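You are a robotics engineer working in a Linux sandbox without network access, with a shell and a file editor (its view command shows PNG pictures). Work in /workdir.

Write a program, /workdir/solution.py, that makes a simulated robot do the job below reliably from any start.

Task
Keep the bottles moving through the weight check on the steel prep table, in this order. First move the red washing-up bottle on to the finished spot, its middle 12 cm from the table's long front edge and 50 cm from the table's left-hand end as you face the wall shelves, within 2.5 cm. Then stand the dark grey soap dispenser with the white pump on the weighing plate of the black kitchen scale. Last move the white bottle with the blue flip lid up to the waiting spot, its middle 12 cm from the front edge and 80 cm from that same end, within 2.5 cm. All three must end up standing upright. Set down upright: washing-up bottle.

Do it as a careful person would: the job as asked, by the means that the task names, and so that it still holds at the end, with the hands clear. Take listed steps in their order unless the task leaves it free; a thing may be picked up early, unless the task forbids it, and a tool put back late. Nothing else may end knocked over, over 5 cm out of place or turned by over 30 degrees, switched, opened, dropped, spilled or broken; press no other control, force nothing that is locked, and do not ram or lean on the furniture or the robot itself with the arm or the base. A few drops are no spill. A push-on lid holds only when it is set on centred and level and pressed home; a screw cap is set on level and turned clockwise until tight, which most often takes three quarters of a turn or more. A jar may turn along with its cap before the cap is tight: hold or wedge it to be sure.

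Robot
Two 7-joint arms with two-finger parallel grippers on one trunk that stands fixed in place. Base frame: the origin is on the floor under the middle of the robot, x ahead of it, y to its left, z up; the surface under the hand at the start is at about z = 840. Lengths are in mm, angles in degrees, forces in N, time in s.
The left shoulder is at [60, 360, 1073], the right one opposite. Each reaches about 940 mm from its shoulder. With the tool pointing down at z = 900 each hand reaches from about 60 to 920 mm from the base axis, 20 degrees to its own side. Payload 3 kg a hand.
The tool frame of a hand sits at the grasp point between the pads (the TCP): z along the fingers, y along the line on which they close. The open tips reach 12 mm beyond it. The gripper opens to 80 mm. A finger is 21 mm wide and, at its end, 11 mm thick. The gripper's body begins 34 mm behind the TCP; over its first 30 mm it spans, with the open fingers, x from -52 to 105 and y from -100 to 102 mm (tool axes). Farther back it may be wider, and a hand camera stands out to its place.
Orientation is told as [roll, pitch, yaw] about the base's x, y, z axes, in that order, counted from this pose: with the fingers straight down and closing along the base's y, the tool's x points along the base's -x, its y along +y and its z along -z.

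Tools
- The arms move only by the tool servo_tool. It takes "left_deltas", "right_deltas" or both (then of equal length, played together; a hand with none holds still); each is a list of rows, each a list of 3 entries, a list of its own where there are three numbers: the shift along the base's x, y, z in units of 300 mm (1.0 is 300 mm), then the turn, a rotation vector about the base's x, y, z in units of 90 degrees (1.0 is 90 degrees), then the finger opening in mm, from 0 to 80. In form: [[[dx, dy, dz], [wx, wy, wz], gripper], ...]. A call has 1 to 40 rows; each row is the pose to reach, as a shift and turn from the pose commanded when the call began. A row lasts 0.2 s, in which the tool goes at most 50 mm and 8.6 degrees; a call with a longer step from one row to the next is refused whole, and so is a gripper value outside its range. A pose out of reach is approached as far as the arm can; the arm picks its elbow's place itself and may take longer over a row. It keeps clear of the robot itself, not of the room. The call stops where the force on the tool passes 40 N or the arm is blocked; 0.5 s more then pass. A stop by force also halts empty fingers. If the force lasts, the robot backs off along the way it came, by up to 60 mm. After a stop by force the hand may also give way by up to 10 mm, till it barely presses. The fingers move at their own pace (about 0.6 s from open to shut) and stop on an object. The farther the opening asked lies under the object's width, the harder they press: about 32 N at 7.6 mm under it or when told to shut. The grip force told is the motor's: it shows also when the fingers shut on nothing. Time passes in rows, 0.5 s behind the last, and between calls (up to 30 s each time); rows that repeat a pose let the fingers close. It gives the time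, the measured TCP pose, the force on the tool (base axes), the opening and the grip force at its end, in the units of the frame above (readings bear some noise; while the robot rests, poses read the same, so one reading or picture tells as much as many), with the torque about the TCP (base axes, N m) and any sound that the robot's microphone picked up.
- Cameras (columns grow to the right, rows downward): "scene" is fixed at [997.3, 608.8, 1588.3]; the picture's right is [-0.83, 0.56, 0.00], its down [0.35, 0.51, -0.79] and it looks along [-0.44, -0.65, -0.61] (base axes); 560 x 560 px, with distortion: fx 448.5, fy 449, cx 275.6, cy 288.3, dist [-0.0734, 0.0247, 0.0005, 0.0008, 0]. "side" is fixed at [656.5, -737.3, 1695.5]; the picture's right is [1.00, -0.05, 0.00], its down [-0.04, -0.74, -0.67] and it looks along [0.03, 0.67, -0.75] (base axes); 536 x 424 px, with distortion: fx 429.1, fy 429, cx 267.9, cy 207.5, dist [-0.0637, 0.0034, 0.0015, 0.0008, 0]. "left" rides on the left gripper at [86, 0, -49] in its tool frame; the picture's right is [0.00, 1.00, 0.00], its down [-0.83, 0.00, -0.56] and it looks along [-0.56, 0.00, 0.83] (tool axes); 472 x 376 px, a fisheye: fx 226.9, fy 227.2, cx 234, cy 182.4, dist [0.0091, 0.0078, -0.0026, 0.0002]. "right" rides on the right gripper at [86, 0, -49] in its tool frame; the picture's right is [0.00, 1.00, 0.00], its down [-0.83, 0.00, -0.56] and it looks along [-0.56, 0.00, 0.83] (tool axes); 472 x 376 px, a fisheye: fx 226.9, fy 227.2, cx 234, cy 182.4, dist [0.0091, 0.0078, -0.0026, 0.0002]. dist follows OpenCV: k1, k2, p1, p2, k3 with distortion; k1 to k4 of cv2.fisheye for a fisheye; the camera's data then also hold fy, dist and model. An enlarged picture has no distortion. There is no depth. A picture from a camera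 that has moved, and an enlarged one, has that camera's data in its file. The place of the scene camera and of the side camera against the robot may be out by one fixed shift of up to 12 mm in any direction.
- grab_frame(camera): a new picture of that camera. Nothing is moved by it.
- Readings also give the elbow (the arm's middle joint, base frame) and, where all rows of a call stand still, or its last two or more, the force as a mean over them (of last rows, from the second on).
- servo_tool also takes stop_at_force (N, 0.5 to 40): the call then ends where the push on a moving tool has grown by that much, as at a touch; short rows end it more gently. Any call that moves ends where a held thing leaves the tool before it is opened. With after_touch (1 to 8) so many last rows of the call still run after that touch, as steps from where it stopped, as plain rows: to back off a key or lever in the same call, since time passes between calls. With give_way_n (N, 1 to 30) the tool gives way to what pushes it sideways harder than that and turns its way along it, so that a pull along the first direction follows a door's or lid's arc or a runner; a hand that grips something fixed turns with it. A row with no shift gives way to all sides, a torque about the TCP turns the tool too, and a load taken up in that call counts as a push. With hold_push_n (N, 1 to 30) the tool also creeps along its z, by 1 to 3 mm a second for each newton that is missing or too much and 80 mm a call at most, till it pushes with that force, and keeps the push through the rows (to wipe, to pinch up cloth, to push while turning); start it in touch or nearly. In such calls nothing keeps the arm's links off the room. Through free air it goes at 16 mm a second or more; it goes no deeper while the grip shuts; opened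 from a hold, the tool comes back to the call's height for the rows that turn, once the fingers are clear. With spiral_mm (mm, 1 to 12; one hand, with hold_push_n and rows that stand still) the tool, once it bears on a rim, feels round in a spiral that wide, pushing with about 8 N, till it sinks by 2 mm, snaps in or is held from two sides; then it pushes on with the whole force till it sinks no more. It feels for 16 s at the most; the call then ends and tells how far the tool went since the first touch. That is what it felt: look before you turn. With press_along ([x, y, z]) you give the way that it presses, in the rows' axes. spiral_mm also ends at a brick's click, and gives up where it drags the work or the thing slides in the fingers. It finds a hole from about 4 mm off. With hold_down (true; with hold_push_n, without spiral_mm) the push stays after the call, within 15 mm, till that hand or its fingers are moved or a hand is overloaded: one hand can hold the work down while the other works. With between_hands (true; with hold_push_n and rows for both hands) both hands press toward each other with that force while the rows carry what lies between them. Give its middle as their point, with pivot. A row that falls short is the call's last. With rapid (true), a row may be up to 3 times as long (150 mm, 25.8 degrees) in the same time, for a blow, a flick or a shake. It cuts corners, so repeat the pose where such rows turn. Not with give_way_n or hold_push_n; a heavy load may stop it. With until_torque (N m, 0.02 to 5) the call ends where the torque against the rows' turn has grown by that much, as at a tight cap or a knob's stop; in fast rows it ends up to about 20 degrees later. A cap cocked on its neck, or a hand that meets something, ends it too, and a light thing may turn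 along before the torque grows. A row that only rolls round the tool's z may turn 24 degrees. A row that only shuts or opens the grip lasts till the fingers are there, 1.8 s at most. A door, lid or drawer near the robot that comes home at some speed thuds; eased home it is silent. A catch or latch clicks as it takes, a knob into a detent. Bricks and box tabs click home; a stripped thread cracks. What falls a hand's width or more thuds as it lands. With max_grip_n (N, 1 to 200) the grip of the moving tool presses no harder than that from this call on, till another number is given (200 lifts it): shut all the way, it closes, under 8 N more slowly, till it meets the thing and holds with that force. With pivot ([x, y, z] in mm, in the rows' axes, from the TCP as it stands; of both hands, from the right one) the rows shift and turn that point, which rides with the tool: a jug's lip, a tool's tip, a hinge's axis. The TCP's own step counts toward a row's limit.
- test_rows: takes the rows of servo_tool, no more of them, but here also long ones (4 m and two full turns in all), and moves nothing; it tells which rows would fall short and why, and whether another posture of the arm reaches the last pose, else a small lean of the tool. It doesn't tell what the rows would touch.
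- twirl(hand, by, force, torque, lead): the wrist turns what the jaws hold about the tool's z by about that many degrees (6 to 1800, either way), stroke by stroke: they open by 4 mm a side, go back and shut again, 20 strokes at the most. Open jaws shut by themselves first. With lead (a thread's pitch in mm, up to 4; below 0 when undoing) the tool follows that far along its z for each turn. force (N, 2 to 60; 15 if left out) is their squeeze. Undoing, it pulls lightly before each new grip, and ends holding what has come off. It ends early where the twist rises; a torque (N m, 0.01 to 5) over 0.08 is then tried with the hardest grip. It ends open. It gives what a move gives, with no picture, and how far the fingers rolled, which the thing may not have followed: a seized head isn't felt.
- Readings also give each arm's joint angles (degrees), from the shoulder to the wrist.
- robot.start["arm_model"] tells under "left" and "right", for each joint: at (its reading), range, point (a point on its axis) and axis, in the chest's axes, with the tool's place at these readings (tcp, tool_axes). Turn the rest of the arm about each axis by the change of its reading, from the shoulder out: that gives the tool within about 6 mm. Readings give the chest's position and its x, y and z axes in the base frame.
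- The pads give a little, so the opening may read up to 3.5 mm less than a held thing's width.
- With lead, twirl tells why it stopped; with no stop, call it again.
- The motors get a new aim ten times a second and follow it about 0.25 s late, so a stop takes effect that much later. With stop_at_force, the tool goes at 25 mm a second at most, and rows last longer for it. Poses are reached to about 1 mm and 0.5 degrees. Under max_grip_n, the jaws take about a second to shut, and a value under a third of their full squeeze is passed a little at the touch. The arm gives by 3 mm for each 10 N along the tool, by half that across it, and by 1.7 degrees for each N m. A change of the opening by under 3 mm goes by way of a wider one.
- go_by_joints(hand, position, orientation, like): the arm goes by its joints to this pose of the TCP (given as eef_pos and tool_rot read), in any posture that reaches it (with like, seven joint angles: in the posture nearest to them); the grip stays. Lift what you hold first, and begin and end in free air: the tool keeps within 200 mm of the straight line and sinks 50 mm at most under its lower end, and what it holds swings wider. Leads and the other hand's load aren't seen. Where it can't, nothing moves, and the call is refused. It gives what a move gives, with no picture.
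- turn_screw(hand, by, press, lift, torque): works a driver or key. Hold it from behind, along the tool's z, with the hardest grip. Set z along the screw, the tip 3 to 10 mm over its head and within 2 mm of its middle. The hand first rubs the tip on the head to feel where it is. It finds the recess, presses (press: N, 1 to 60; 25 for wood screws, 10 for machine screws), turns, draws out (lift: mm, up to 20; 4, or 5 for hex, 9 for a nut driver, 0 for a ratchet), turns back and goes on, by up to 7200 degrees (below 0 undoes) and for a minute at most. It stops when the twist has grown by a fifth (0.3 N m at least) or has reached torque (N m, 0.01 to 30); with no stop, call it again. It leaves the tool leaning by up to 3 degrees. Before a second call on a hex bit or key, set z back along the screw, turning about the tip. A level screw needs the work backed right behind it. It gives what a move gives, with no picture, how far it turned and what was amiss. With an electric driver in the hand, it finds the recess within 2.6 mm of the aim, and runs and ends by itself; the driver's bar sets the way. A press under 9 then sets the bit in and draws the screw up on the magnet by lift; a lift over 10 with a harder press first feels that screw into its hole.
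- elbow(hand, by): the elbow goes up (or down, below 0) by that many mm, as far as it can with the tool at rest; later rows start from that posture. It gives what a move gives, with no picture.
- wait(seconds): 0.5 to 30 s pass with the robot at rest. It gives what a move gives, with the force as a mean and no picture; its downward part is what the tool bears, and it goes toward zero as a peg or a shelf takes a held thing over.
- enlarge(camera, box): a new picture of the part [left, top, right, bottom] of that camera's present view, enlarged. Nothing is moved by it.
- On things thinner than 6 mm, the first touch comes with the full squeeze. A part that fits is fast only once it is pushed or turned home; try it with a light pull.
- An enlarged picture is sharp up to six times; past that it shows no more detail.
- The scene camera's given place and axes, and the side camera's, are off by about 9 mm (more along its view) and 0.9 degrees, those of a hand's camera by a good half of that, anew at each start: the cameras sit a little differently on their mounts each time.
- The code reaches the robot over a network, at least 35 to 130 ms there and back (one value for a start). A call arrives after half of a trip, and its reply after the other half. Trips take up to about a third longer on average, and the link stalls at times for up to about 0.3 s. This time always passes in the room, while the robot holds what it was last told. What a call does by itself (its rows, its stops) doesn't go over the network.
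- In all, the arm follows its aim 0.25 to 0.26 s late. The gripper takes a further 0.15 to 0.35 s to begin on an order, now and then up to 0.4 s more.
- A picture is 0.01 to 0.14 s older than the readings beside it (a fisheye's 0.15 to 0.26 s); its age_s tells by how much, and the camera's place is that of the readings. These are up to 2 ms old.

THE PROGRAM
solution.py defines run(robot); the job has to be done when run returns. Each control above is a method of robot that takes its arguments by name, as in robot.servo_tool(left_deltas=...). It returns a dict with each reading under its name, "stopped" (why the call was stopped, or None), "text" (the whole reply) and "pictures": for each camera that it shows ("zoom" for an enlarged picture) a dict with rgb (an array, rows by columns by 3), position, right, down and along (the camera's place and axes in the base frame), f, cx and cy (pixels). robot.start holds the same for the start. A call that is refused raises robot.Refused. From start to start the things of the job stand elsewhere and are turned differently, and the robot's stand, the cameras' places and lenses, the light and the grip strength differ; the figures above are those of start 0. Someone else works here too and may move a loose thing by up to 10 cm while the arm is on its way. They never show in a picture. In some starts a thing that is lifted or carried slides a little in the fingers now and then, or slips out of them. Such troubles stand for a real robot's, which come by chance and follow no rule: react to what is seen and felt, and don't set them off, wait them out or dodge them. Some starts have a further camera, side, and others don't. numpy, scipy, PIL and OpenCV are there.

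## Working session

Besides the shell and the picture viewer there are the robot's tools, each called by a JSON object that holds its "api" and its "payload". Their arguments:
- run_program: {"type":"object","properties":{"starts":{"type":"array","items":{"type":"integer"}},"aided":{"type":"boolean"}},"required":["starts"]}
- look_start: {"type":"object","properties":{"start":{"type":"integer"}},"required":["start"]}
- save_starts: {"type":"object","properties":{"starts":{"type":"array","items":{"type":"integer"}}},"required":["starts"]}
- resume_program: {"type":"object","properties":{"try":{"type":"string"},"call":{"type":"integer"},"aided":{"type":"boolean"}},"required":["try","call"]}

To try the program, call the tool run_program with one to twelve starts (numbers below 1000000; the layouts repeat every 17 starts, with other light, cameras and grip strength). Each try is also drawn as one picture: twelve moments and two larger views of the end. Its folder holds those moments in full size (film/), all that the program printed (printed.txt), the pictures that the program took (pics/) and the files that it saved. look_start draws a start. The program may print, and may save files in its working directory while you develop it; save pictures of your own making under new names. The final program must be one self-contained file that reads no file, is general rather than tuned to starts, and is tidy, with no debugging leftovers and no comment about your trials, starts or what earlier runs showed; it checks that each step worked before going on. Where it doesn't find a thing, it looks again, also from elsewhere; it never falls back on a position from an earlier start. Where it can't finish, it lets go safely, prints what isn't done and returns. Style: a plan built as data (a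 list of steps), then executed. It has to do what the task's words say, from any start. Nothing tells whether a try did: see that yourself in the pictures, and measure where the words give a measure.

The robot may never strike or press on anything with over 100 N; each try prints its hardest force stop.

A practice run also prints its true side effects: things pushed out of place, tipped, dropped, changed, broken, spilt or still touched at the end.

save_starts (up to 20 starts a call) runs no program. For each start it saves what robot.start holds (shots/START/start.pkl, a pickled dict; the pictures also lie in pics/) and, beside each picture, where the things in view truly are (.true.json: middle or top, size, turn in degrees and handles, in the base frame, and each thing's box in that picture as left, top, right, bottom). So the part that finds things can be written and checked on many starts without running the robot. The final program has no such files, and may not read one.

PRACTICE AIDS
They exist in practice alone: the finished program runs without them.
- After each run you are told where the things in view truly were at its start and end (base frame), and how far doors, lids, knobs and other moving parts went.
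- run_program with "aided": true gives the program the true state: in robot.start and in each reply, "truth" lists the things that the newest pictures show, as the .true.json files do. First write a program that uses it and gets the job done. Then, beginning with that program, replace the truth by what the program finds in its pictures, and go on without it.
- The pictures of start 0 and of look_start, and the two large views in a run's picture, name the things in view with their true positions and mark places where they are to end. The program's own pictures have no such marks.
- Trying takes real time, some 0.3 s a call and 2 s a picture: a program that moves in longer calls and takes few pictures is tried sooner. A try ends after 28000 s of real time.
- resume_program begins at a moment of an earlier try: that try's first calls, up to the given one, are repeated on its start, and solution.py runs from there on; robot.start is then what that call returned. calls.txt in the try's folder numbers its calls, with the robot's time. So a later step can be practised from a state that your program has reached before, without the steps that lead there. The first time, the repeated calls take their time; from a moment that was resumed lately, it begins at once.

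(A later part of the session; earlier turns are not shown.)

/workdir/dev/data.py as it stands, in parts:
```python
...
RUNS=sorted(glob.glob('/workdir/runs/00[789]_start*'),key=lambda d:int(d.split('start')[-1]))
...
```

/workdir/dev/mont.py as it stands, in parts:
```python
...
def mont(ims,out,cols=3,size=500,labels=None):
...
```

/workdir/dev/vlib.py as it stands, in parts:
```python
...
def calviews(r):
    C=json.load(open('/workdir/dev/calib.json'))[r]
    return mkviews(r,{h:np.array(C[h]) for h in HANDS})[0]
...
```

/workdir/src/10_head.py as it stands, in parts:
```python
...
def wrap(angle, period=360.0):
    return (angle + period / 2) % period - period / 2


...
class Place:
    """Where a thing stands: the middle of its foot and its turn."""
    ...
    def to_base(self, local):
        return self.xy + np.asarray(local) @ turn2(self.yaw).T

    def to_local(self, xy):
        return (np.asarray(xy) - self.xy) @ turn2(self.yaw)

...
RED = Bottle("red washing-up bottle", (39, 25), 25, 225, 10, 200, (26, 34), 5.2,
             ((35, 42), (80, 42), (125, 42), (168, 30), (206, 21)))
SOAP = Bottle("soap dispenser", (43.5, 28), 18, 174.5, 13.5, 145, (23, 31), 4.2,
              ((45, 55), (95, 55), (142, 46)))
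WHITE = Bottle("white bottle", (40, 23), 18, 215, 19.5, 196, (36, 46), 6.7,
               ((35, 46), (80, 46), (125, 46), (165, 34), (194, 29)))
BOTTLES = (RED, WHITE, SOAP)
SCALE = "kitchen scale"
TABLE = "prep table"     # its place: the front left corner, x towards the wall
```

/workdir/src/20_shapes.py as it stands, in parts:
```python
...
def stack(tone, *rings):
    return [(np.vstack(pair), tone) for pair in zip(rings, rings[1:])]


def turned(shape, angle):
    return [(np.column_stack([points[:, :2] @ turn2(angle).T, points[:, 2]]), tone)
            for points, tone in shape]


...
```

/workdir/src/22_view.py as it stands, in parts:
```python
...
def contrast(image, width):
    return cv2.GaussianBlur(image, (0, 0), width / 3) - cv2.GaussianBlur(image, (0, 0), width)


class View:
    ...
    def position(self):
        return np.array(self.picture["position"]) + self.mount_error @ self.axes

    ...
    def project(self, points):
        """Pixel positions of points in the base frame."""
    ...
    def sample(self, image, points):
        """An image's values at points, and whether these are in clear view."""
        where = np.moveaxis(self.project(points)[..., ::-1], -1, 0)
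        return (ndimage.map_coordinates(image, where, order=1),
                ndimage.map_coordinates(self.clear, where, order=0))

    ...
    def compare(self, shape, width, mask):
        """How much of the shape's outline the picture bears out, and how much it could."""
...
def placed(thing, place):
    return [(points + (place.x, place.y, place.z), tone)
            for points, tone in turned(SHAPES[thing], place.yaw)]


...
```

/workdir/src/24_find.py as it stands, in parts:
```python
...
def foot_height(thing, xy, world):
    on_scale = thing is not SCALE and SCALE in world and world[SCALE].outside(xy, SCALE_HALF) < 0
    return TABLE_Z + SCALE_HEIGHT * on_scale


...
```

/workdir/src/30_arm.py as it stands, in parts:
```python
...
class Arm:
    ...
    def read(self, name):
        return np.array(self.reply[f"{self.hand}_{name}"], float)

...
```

```bash
cd /workdir; cat dev/vlib.py dev/evalsurvey.py dev/dbg1.py dev/tuneshape.py dev/mont.py dev/ev.py; cat dev/calib.json | head -c 600; ls runs/009_start2 | head -80
```

```text
import sys; sys.path.insert(0,'/workdir/dev')
from data import *
from mont import mont
cv2.setNumThreads(1)
exec(''.join(open(f).read() for f in sorted(glob.glob('/workdir/src/[0-3]*.py'))))
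NAMES={'washing-up liquid':RED,'grey soap dispenser':SOAP,'cream cleaner':WHITE}
def truth_world(T):
    w={}
    for n,b in NAMES.items():
        if n in T: w[b]=Place(*T[n]['centre'][:2],T[n]['yaw'],858. if T[n]['foot_top_z'][0]>850 else 840.)
    p=T['kitchen scale pan']; yaw=p['yaw']+90; w[SCALE]=Place(*(np.array(p['top'][:2])-turn2(yaw)@[18,0]),yaw)
    f=T['front of the prep table']['top']; w[TABLE]=Place(f[0]-130,f[1]+870)
    return w
def mkviews(run,mounts=None):
    S=shots(run); mounts=mounts or {h:np.zeros(3) for h in HANDS}; V=[]
    for d in S:
        R=Rotation.from_euler('xyz',d['rot'],degrees=True).as_matrix()@np.diag([-1,1,-1.])
        v=View(d,np.array(d['tcp']),R,mounts[d['hand']]); v.hand=d['hand']; v.truth=truth_world(d['truth']); v.kind=d['stack'][1:3]; v.d=d; V.append(v)
    return V,mounts
def overlay(v,shapes,k=2,mask=True):
    im=cv2.resize(v.picture['rgb'][:,:,::-1].copy(),None,fx=k,fy=k,interpolation=cv2.INTER_CUBIC)
    if mask:
        m=cv2.resize(np.uint8(v.clear),None,fx=k,fy=k,interpolation=cv2.INTER_NEAREST)
        cv2.drawContours(im,cv2.findContours(m,cv2.RETR_LIST,cv2.CHAIN_APPROX_NONE)[0],-1,(255,0,255),1)
    for sh in shapes:
        lab=np.zeros(im.shape[:2],np.uint8); tones=list({t for _,t in sh})
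        for p,t in sh: cv2.fillConvexPoly(lab,cv2.convexHull(np.int32(((v.project(p)+.5)*k-.5)*16)),tones.index(t)+1,shift=4)
        e=(lab!=np.roll(lab,1,0))|(lab!=np.roll(lab,1,1)); im[e]=(0,255,0)
    return im
def calviews(r):
    C=json.load(open('/workdir/dev/calib.json'))[r]
    return mkviews(r,{h:np.array(C[h]) for h in HANDS})[0]
def crop(v,t,p,k=3,draw=True,sz=None):
    sh=placed(t,p); o=v.project(np.vstack([a for a,_ in sh])); c=(o.min(0)+o.max(0))/2; h=sz or max((o.max(0)-o.min(0)).max()/2+8,30)
    im=overlay(v,[sh] if draw else [],k,False); im=cv2.copyMakeBorder(im,600,600,600,600,0)
    x,y=(c*k+600).astype(int); h=int(h*k); return im[y-h:y+h,x-h:x+h]
exec(open('/workdir/dev/vlib.py').read())
import multiprocessing as mp,time
OLD=json.load(open('/workdir/dev/mounts.json'))
def err(t,p,q):
    if p is None: return '   NONE       '
    return '%4.0f%4.0f%5.0f'%(*(p.xy-q.xy),wrap(p.yaw-q.yaw,360 if t in (SOAP,SCALE) else 180))
def one(r):
    V,M=mkviews(r); t0=time.time(); L=[]
    for h in HANDS:
        calibrate([v for v in V if v.hand==h][:2])
        e=np.array(OLD.get(r,{}).get(h,np.zeros(6))); L.append(str(np.round(M[h]-e[:3],1)))
    vs=V[:4]; T=V[3].truth; w={}
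    w[TABLE]=find_table(vs); s='%2s '%r.split('start')[-1]+'T %4.1f %4.1f'%tuple(w[TABLE].to_base((120,-650))-T[TABLE].to_base((120,-650)))+' %.2f '%w[TABLE].yaw+str(np.round(DBG['table'],2))
    for t in (SCALE,*BOTTLES):
        DBG['q']=0; p=find(t,vs,w); s+=' |'+err(t,p,T[t])+' q%.2f'%DBG['q']+(' f%.3f'%DBG['flip'] if t is SOAP else '')
        if p: w[t]=p
    print(s,'%.0fs'%(time.time()-t0),' '.join(L),flush=True)
if __name__=='__main__':
    with mp.Pool(2) as p: p.map(one,RUNS,1)
exec(open('/workdir/dev/vlib.py').read())
import multiprocessing as mp,time
OLD=json.load(open('/workdir/dev/mounts.json'))
def one(r):
    V,M=mkviews(r); L=[]
    for h in HANDS:
        calibrate([v for v in V if v.hand==h][:2])
        e=np.array(OLD[r][h]); L.append(str(np.round(M[h]-e[:3],1)))
    vs=V[:4]; T=V[3].truth; w={TABLE:T[TABLE]}; s='%2s '%r.split('start')[-1]
    for t in (SCALE,*BOTTLES):
        d=[np.linalg.norm(p.xy-T[t].xy) for p in likely_places(t,vs,w)]; f=Fit(t,T[t],vs,w); st=[*T[t].xy,T[t].yaw]
        s+=' | #%d %3.0f c%.2f f%.2f'%(np.argmin(d),min(d),f.score(st,COARSE),climb(f.score,st,(2,2,3),1)[1]); w[t]=T[t]
    print(s,' '.join(L),flush=True); return r,{h:M[h].tolist() for h in HANDS}
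with mp.Pool(2) as p: json.dump(dict(p.map(one,RUNS,1)),open('/workdir/dev/calib.json','w'))
exec(open('/workdir/dev/truemount.py').read().split("if __name__")[0])
import random
P=dict(P0)
def tune(job):
    random.seed(1); out={}
    for thing,pre in job:
        I=[]
        for r in RUNS:
            V,M=mkviews(r)
            for h in HANDS: setm([v for v in V if v.hand==h],OLD[r][h])
            if thing==PADS: C=[(v,thing,v.lit) for h in HANDS for v in [v for v in V if v.hand==h][:2]]
            else:
                random.shuffle(V); C=[]
                for kind,n in (('survey',3),('glance',3)):
                    c=[]
                    for v in V:
                        if v.kind[0]==kind and len(c)<n and thing in v.truth and np.linalg.norm(v.truth[thing].xy-v.position[:2])<(380 if kind=='survey' or thing==SCALE else 200): c+=[i for i in items_of(v) if i[1]==thing]
                    C+=c
            for v,_,_ in C: v.tones=None; v.signs.pop(COARSE,None); v.d['rgb']=None
            I+=C
        keys=[k for k in P if any(k.startswith(a) for a in pre)]
        def sc(x):
            SHAPES.update(make_shapes({**P,**dict(zip(keys,x))}))
            a=np.array([v.compare(v.on_tool(SHAPES[PADS]) if thing==PADS else placed(thing,v.truth[thing]),FINE,m) for v,_,m in I]); return np.mean(a[:,0]/(a[:,1]+20))
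        x0=[P[k] for k in keys]; q0=sc(x0)
        x,q=climb(sc,x0,[0.1 if k=='rr' else 1 for k in keys],1); out.update(zip(keys,x.tolist()))
        print(getattr(thing,'name',thing),len(I),round(q0,3),round(q,3),{k:(a,round(b,1)) for k,a,b in zip(keys,x0,x.tolist())},flush=True)
    return out
def j(i): return tune([[(PADS,'p'),(SOAP,'sn')],[(RED,'r'),(WHITE,'w'),(SCALE,'cd')]][i])
with mp.Pool(2) as p:
    for o in p.map(j,[0,1]): P.update(o)
json.dump(P,open('/workdir/dev/P.json','w'))
import sys,cv2,numpy as np
def mont(ims,out,cols=3,size=500,labels=None):
    cs=[]
    for i,im in enumerate(ims):
        h,w=im.shape[:2]; k=size/w
        im=cv2.resize(im,None,fx=k,fy=k,interpolation=cv2.INTER_AREA if k<1 else cv2.INTER_CUBIC)
        if labels: cv2.putText(im,str(labels[i]),(5,18),0,0.55,(0,255,255),2)
        cs.append(im[:,:size])
    rows=[]
    for r in range(0,len(cs),cols):
        row=cs[r:r+cols]; H=max(c.shape[0] for c in row)
        R=np.zeros((H,size*cols,3),np.uint8)
        for j,c in enumerate(row): R[:c.shape[0],j*size:j*size+c.shape[1]]=c
        rows.append(R)
    cv2.imwrite(out,np.vstack(rows))
if __name__=='__main__':
    out,cols,size=sys.argv[1],int(sys.argv[2]),int(sys.argv[3])
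    mont([cv2.imread(f) for f in sys.argv[4:]],out,cols,size,[f.split('/')[-1][:-4] for f in sys.argv[4:]])
import sys,re
# show events of a run's log: legs, stops, big moves with open fingers, tilts
for d in sys.argv[1:]:
    print('=====',d); last=''; w={'left':80,'right':80}
    for l in open(d+'/log.txt'):
        l=l.rstrip()
        m=re.match(r'(\d+) (left|right) (\d+) (feel)? ?t (\S+) (\[.*?\]) (\[.*?\]) F (\[.*?\]) T (\[.*?\]) w (\S+) (\S+) ?(.*)',l)
        if m:
            n,h,r,feel,t,p,rot,F,T,wd,g,st=m.groups(); was=w[h]; w[h]=float(wd); last=f'{n} {h[0]} {r} t{t} {p} F{F} w{wd}'; cur=(was,w[h])
            if st.strip() and (int(r)>8 or 'force' not in st or w[h]>60): print('  STOP',last,st[:24])
        elif l.startswith('LEG') or l.startswith('SEE') or l.startswith('ERR'): print(l[:150])
        elif 'PART' in l: print(l,'|',last)
        elif 'MOVED' in l:
            t=l.split('tilt')[-1].strip()
            if (min(w.values())>70 and min(cur)>70) or (t!='None' and float(t)>2): print('  ',l.strip(),'|',last)
{"/workdir/runs/007_start0": {"left": [-3.75, 2.1, -3.85], "right": [2.25, 2.05, -1.0499999999999998]}, "/workdir/runs/007_start1": {"left": [2.5, -5.85, -4.8999999999999995], "right": [1.25, 2.9499999999999997, -0.7]}, "/workdir/runs/009_start2": {"left": [-0.25, -3.3499999999999996, -3.15], "right": [-2.75, 2.0, 8.75]}, "/workdir/runs/008_start3": {"left": [-0.25, -3.35, 2.0999999999999996], "right": [5.0, -3.25, 7.0]}, "/workdir/runs/008_start4": {"left": [-4.25, -1.8999999999999997, 3.15], "right": [0.25, 1.9000000000000001, 2.0999999999999996]}, "/workdir/runs/008_start5": {"left": [-2.0,calls.txt
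film
film.png
log.txt
pics
printed.txt
solution.py
v004.json
v004.png
v007.json
v007.png
v011.json
v011.png
v014.json
v014.png
v018.json
v018.png
v021.json
v021.png
v025.json
v025.png
v028.json
v028.png
v032.json
v032.png
v035.json
v035.png
v046.json
v046.png
v050.json
v050.png
v053.json
v053.png
v057.json
v057.png
v060.json
v060.png
v063.json
v063.png
v066.json
v066.png
v069.json
v069.png
v085.json
v085.png
v090.json
v090.png
v093.json
v093.png
v097.json
v097.png
v100.json
v100.png
v103.json
v103.png
v106.json
v106.png
v117.json
v117.png
v122.json
v122.png
v125.json
v125.png
v129.json
v129.png
v132.json
v132.png
```

```bash
cd /workdir; cat dev/data.py; cat > dev/show1.py <<'E'
exec(open('/workdir/dev/vlib.py').read())
ims=[]
for i in map(int,sys.argv[1:]):
    V=calviews(RUNS[i])
    ims+=[v.picture['rgb'][:,:,::-1].copy() for v in V[:4]]
mont(ims,'/workdir/viz/a.png',4,472)
E
python3 dev/show1.py 11 5 14
```

```text
import glob,json,cv2,numpy as np,pickle,os
RUNS=sorted(glob.glob('/workdir/runs/00[789]_start*'),key=lambda d:int(d.split('start')[-1]))
def shots(run):
    out=[]
    for f in sorted(glob.glob(run+'/v*.json')):
        d=json.load(open(f)); d['rgb']=cv2.imread(f[:-4]+'png')[:,:,::-1].copy(); d['file']=f; out.append(d)
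    return out
```

View /workdir/viz/a.png

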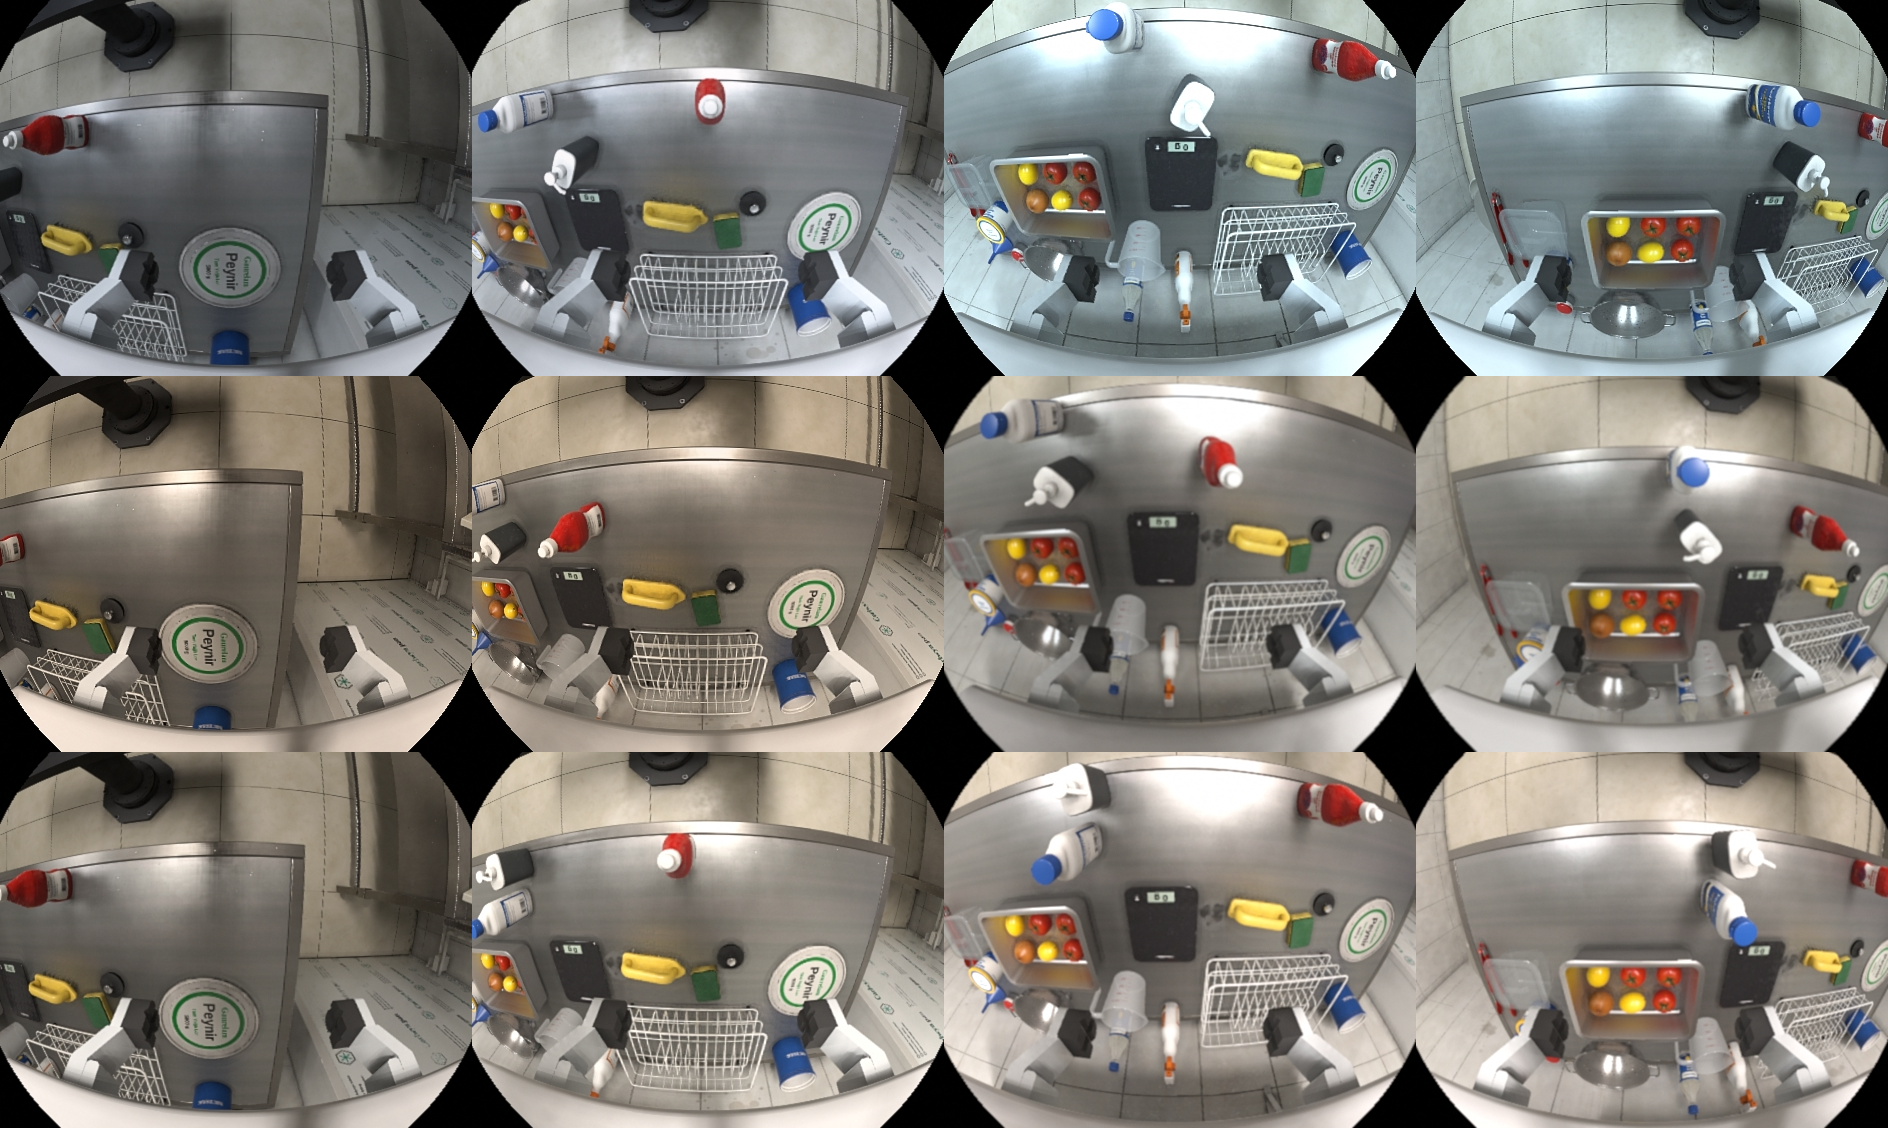

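```bash
cd /workdir; cat > dev/prop.py <<'E'
exec(open('/workdir/dev/vlib.py').read())
import multiprocessing as mp,time
def likely2(thing, views, world, wide, gain, shrink, lo):
    depths, yaws = ((150, 560), range(0, 360, 15)) if thing is SCALE else ((0, 500), [0])
    grid = np.stack(np.meshgrid(np.arange(*depths, 10), np.arange(-1500, -50, 10)), -1)
    xy = world[TABLE].to_base(grid)
    foot = np.dstack([xy, np.broadcast_to(foot_height(thing, xy, world), xy.shape[:2])])
    tones = {tone for _, tone in SHAPES[thing]}
    scores = np.ones((len(yaws), *xy.shape[:2]))
    for tone in tones:
        shows=[]
        for view in views:
            m=np.float32(view.clear)
            s=view.tones@np.float32(tone)
            bg=cv2.GaussianBlur(s*m,(0,0),wide)/(cv2.GaussianBlur(m,(0,0),wide)+1e-6)
            shows.append(np.clip((s-bg)/gain,lo,1))
        for score, yaw in zip(scores, yaws):
            P=[p for p, t in turned(SHAPES[thing], yaw) if t == tone]
            middles = np.array([p.mean(axis=0) for p in P])
            if thing is SCALE and shrink: middles=np.vstack([p.mean(0)+shrink*(p[22::5]-p.mean(0)) for p in P])
            shown, seen = 0, 0.7
            for view, image in zip(views, shows):
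                value, clear = view.sample(image, foot[..., None, :] + middles)
                clear &= np.linalg.norm(xy - view.position[:2], axis=-1, keepdims=True) < 600
                shown, seen = shown + (value * clear).mean(axis=-1), seen + clear.mean(axis=-1)
            score *= np.maximum(shown / seen,0.02)
    best = scores.max(axis=0)
    peaks = np.argwhere(best == ndimage.maximum_filter(best, 7))
    peaks = sorted(map(tuple, peaks), key=lambda at: -best[at])[:6]
    return [(Place(*xy[at], yaws[scores[:, at[0], at[1]].argmax()], foot[at][2]),best[at]) for at in peaks]
def one(r):
    V=calviews(r); vs=V[:4]; T=V[3].truth; s='%2s '%r.split('start')[-1]
    for t in (SCALE,*BOTTLES):
      w={TABLE:T[TABLE]}
      if t is not SCALE: w[SCALE]=T[SCALE]
      for a in ((30,.4,.6,0),(30,.6,.6,-1)):
        L=likely2(t,vs,w,*a); d=[np.linalg.norm(p.xy-T[t].xy) for p,_ in L]; k=np.argmin(d)
        s+=' #%d %3.0f %.1f'%(k,d[k],L[k][1]/max(q for i,(_,q) in enumerate(L) if i!=k))
        if t is SCALE: s+='%4.0f'%wrap(L[k][0].yaw-T[t].yaw)
      s+=' |'
    print(s,flush=True)
with mp.Pool(2) as p: p.map(one,RUNS,1)
E
export OMP_NUM_THREADS=1 OPENBLAS_NUM_THREADS=1; time python3 dev/prop.py
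```

```text
 1  #0   0 1.8   0 #0   0 2.6   0 | #0  12 3.0 #0  12 3.4 | #0   8 2.5 #0  21 4.3 | #0  31 1.8 #0  31 1.8 |
 0  #0   0 1.9   0 #0   0 2.4   0 | #0   8 3.0 #0   8 4.6 | #3  22 0.5 #4  22 0.3 | #0  27 1.0 #1  27 0.9 |
 3  #0   0 2.0   0 #0   0 2.3   0 | #0  14 3.3 #0   6 5.5 | #0  15 3.5 #0  15 6.3 | #0  27 1.7 #0  27 2.3 |
 2  #0   0 2.1   0 #0   0 2.5   0 | #0  13 5.9 #0  13 9.6 | #0  16 2.0 #0  16 3.3 | #0  26 1.0 #0  32 1.1 |
 5  #0  10 1.9   0 #0  10 2.5   0 | #0   8 3.1 #0   8 5.2 | #3  16 0.7 #2  21 0.6 | #0  38 1.8 #0  38 2.3 |
 4  #0   0 2.4   0 #0   0 2.9   0 | #0  12 3.4 #0  12 5.3 | #0  18 1.3 #0  18 1.6 | #0   9 1.1 #5  37 0.7 |
 6  #0  10 1.6   0 #0  10 2.1   0 | #0  16 3.9 #0  16 6.2 | #1  15 0.9 #5  29 0.4 | #0  33 1.4 #0  37 2.0 |
 7  #0   0 2.4   0 #0   0 3.4   0 | #0  12 4.8 #0   6 7.9 | #4  21 0.3 #2  26 0.4 | #0  28 2.2 #0  34 2.6 |
 9  #0   0 1.9   0 #0   0 2.0   0 | #0  12 3.9 #0  12 4.2 | #4  12 0.4 #4 233 0.3 | #0  26 1.5 #0  38 2.1 |
 8  #0   0 1.9   0 #0   0 2.4   0 | #0   8 4.0 #0   8 9.3 | #0  17 1.2 #3  17 0.7 | #0  26 1.2 #0  39 1.3 |
10  #0  10 1.9   0 #0  10 2.4   0 | #0  17 3.7 #0  17 7.9 | #0  13 3.0 #0  13 5.2 | #0   5 1.4 #0   5 1.2 |
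11  #0   0 1.7   0 #0   0 2.1   0 | #0  14 2.2 #0  10 2.8 | #0  19 1.0 #4  20 0.5 | #0  36 1.6 #0  36 2.0 |
12  #0  10 2.2   0 #0   0 3.0   0 | #0  11 4.0 #0  11 5.4 | #0  18 2.0 #0  18 2.2 | #0  42 1.3 #2  37 0.4 |
13  #0   0 2.4   0 #0   0 3.2   0 | #0  13 2.8 #0  13 3.1 | #0  18 1.0 #0  18 1.0 | #5  24 0.5 #3  28 0.4 |
14  #0  10 2.1   0 #0  10 2.8   0 | #0  13 3.5 #0  13 5.4 | #0  17 3.6 #0  17 6.7 | #0  24 1.6 #0  24 1.6 |
15  #0   0 1.6   0 #0   0 1.7   0 | #0  11 4.1 #0  11 6.1 | #0  18 5.2 #0  18 7.9 | #0  32 1.4 #0  32 1.3 |
16  #0   0 1.8   0 #0   0 2.4   0 | #0   8 4.5 #0   8 8.1 | #0  17 2.3 #0  17 3.0 | #1  28 0.9 #0  35 1.5 |
real	2m24.127s
user	3m57.182s
sys	0m33.253s
```

```bash
cd /workdir; cat > dev/prop.py <<'E'
exec(open('/workdir/dev/vlib.py').read())
import multiprocessing as mp,time
def peaks_of(best,xy,n):
    peaks = np.argwhere(best == ndimage.maximum_filter(best, n))
    peaks = sorted(map(tuple, peaks), key=lambda at: -best[at])[:12]
    return [(xy[at],best[at]) for at in peaks]
def probes(thing, views, world, floor, gain=0.4):
    grid = np.stack(np.meshgrid(np.arange(0,500, 10), np.arange(-1500, -50, 10)), -1)
    xy = world[TABLE].to_base(grid)
    foot = np.dstack([xy, np.broadcast_to(foot_height(thing, xy, world), xy.shape[:2])])
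    score=1
    for tone in {tone for _, tone in SHAPES[thing]}:
        middles = np.array([p.mean(axis=0) for p,t in SHAPES[thing] if t==tone])
        shown, seen = 0, 0.7
        for view in views:
            value, clear = view.sample(np.clip(view.hp@np.float32(tone)/gain,0,1), foot[..., None, :] + middles)
            clear &= np.linalg.norm(xy - view.position[:2], axis=-1, keepdims=True) < 600
            shown, seen = shown + (value * clear).mean(axis=-1), seen + clear.mean(axis=-1)
        score = score*(shown / seen+floor*abs(tone[0]))
    return peaks_of(score,xy,7)
def brute(thing,views,world,W):
    grid = np.stack(np.meshgrid(np.arange(10,500, 24), np.arange(-1500, -50, 24)), -1)
    xy = world[TABLE].to_base(grid); z=foot_height(thing, xy, world); S=np.zeros(xy.shape[:2])
    for v in views: v.signs[W]=np.tanh(contrast(v.tones,W)/FAINTEST/3)
    for at in np.ndindex(S.shape):
        sh=placed(thing,Place(*xy[at],45,z[at]))
        a=sum((v.compare(sh,W,v.clear) for v in views if np.linalg.norm(v.position[:2]-xy[at])<560),np.zeros(2)); S[at]=a[0]/(a[1]+25)
    return peaks_of(S,xy,3)
def one(r):
    V=calviews(r); vs=V[:4]; T=V[3].truth; s='%2s '%r.split('start')[-1]
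    for v in vs:
        m=np.float32(v.clear)[...,None]; v.hp=v.tones-cv2.GaussianBlur(v.tones*m,(0,0),30)/(cv2.GaussianBlur(m,(0,0),30)[...,None]+1e-6)
    w={TABLE:T[TABLE],SCALE:T[SCALE]}
    for t in (WHITE,SOAP):
      for f in (lambda:probes(t,vs,w,0.3),lambda:probes(t,vs,w,1.,.6),lambda:brute(t,vs,w,10.)):
        t0=time.time(); L=f(); d=[np.linalg.norm(p-T[t].xy) for p,_ in L]; k=np.argmin(d)
        s+=' #%-2d %3.0f %.1f '%(k,d[k],L[k][1]/max(q for i,(_,q) in enumerate(L) if i!=k))
      s+='%.0fs |'%(time.time()-t0)
    print(s,flush=True)
with mp.Pool(2) as p: p.map(one,RUNS,1)
E
export OMP_NUM_THREADS=1 OPENBLAS_NUM_THREADS=1; time python3 dev/prop.py
```

```text
 1  #0    8 1.9  #0    8 1.6  #0   10 1.8 10s | #0   31 1.5  #0   31 1.3  #0   10 1.7 10s |
 0  #0    5 1.1  #0    5 1.4  #0    9 1.4 11s | #0   27 1.0  #0    8 1.1  #0   17 1.8 10s |
 2  #0   16 1.7  #0   13 1.4  #0   11 1.8 10s | #0   26 1.0  #0   26 1.2  #0   10 1.9 9s |
 3  #0   15 2.9  #0   10 2.2  #0    5 3.3 11s | #0   27 1.4  #0   27 1.3  #0   16 1.6 10s |
 4  #0   18 1.2  #0   11 1.2  #0   10 1.4 11s | #0    9 1.1  #0    9 1.1  #0    7 2.3 9s |
 5  #1    8 1.0  #0   16 1.3  #0   10 1.5 10s | #0   38 1.4  #0   38 1.3  #0    7 2.1 10s |
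 6  #0   15 1.3  #0   15 1.1  #1   10 0.7 9s | #0   33 1.2  #0   33 1.3  #0   25 1.2 9s |
 7  #0   10 1.1  #0   10 1.2  #0   10 1.2 8s | #0   28 1.7  #0   26 1.3  #0    2 2.1 9s |
 8  #0   13 1.4  #0   13 1.4  #0    9 1.4 11s | #0   26 1.0  #0   26 1.2  #0    4 2.8 11s |
 9  #1   12 0.8  #0   12 1.1  #0    8 1.0 11s | #0   26 1.3  #0   25 1.3  #0    4 2.7 10s |
11  #0   12 1.1  #0   12 1.1  #0   10 1.0 11s | #0   36 1.3  #0   36 1.2  #0   14 2.0 10s |
10  #0    5 2.3  #0    5 1.9  #0   11 2.2 11s | #0    5 1.2  #0    5 1.1  #0    4 1.8 11s |
12  #0   21 1.9  #0   11 1.8  #0   13 1.2 10s | #0   42 1.2  #1   27 0.9  #0    8 2.1 9s |
13  #0   14 1.1  #0   16 1.2  #0    7 1.1 11s | #5   24 0.7  #1   24 0.9  #0   12 1.3 11s |
14  #0   17 2.3  #0   18 1.8  #0   13 2.2 9s | #0   24 1.3  #0   24 1.2  #0    8 1.8 9s |
15  #0   18 3.4  #0   18 2.3  #0   11 1.9 10s | #0   32 1.2  #0   32 1.2  #0   10 1.9 9s |
16  #0   12 2.3  #0   12 1.9  #0    9 2.3 10s | #1   28 1.0  #0   28 1.0  #0    5 1.6 10s |
real	3m21.603s
user	6m15.587s
sys	0m3.022s
```

```bash
cd /workdir; cat > dev/unwrap.py <<'E'
exec(open('/workdir/dev/vlib.py').read())
out={}
xs=np.arange(-50,50,.5); zs=np.arange(230,-5,-.5)
acc={(t,s):[] for t in (WHITE,RED) for s in (-1,1)}
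for r in RUNS:
    for v in calviews(r):
        if v.kind[0]!='survey': continue
        for t,hy in ((WHITE,22),(RED,23)):
            p=v.truth[t]; l=p.to_local(v.position[:2])
            if 200<abs(l[1])<420 and abs(l[0])<0.5*abs(l[1]):
                s=int(np.sign(l[1])); X,Z=np.meshgrid(xs,zs)
                P=np.dstack([p.to_base(np.dstack([X,0*X+s*hy])),Z+p.z]); uv=np.float32(v.project(P))
                acc[t,s].append(cv2.remap(v.picture['rgb'],uv[...,0],uv[...,1],cv2.INTER_LINEAR))
ims=[]
for k,a in acc.items():
    im=np.uint8(np.median(a,0))[:,:,::-1].copy(); print(k[0].name,k[1],len(a))
    for z in range(0,230,20): cv2.putText(im,str(z),(0,int((230-z)*2)+4),0,.35,(0,255,0),1)
    for x in range(-40,41,20): cv2.line(im,((x+50)*2,460),((x+50)*2,470),(0,255,0))
    ims.append(im)
mont(ims,'/workdir/viz/a.png',4,300)
E
python3 dev/unwrap.py
```

```text
white bottle -1 28
white bottle 1 60
red washing-up bottle -1 67
red washing-up bottle 1 63
```

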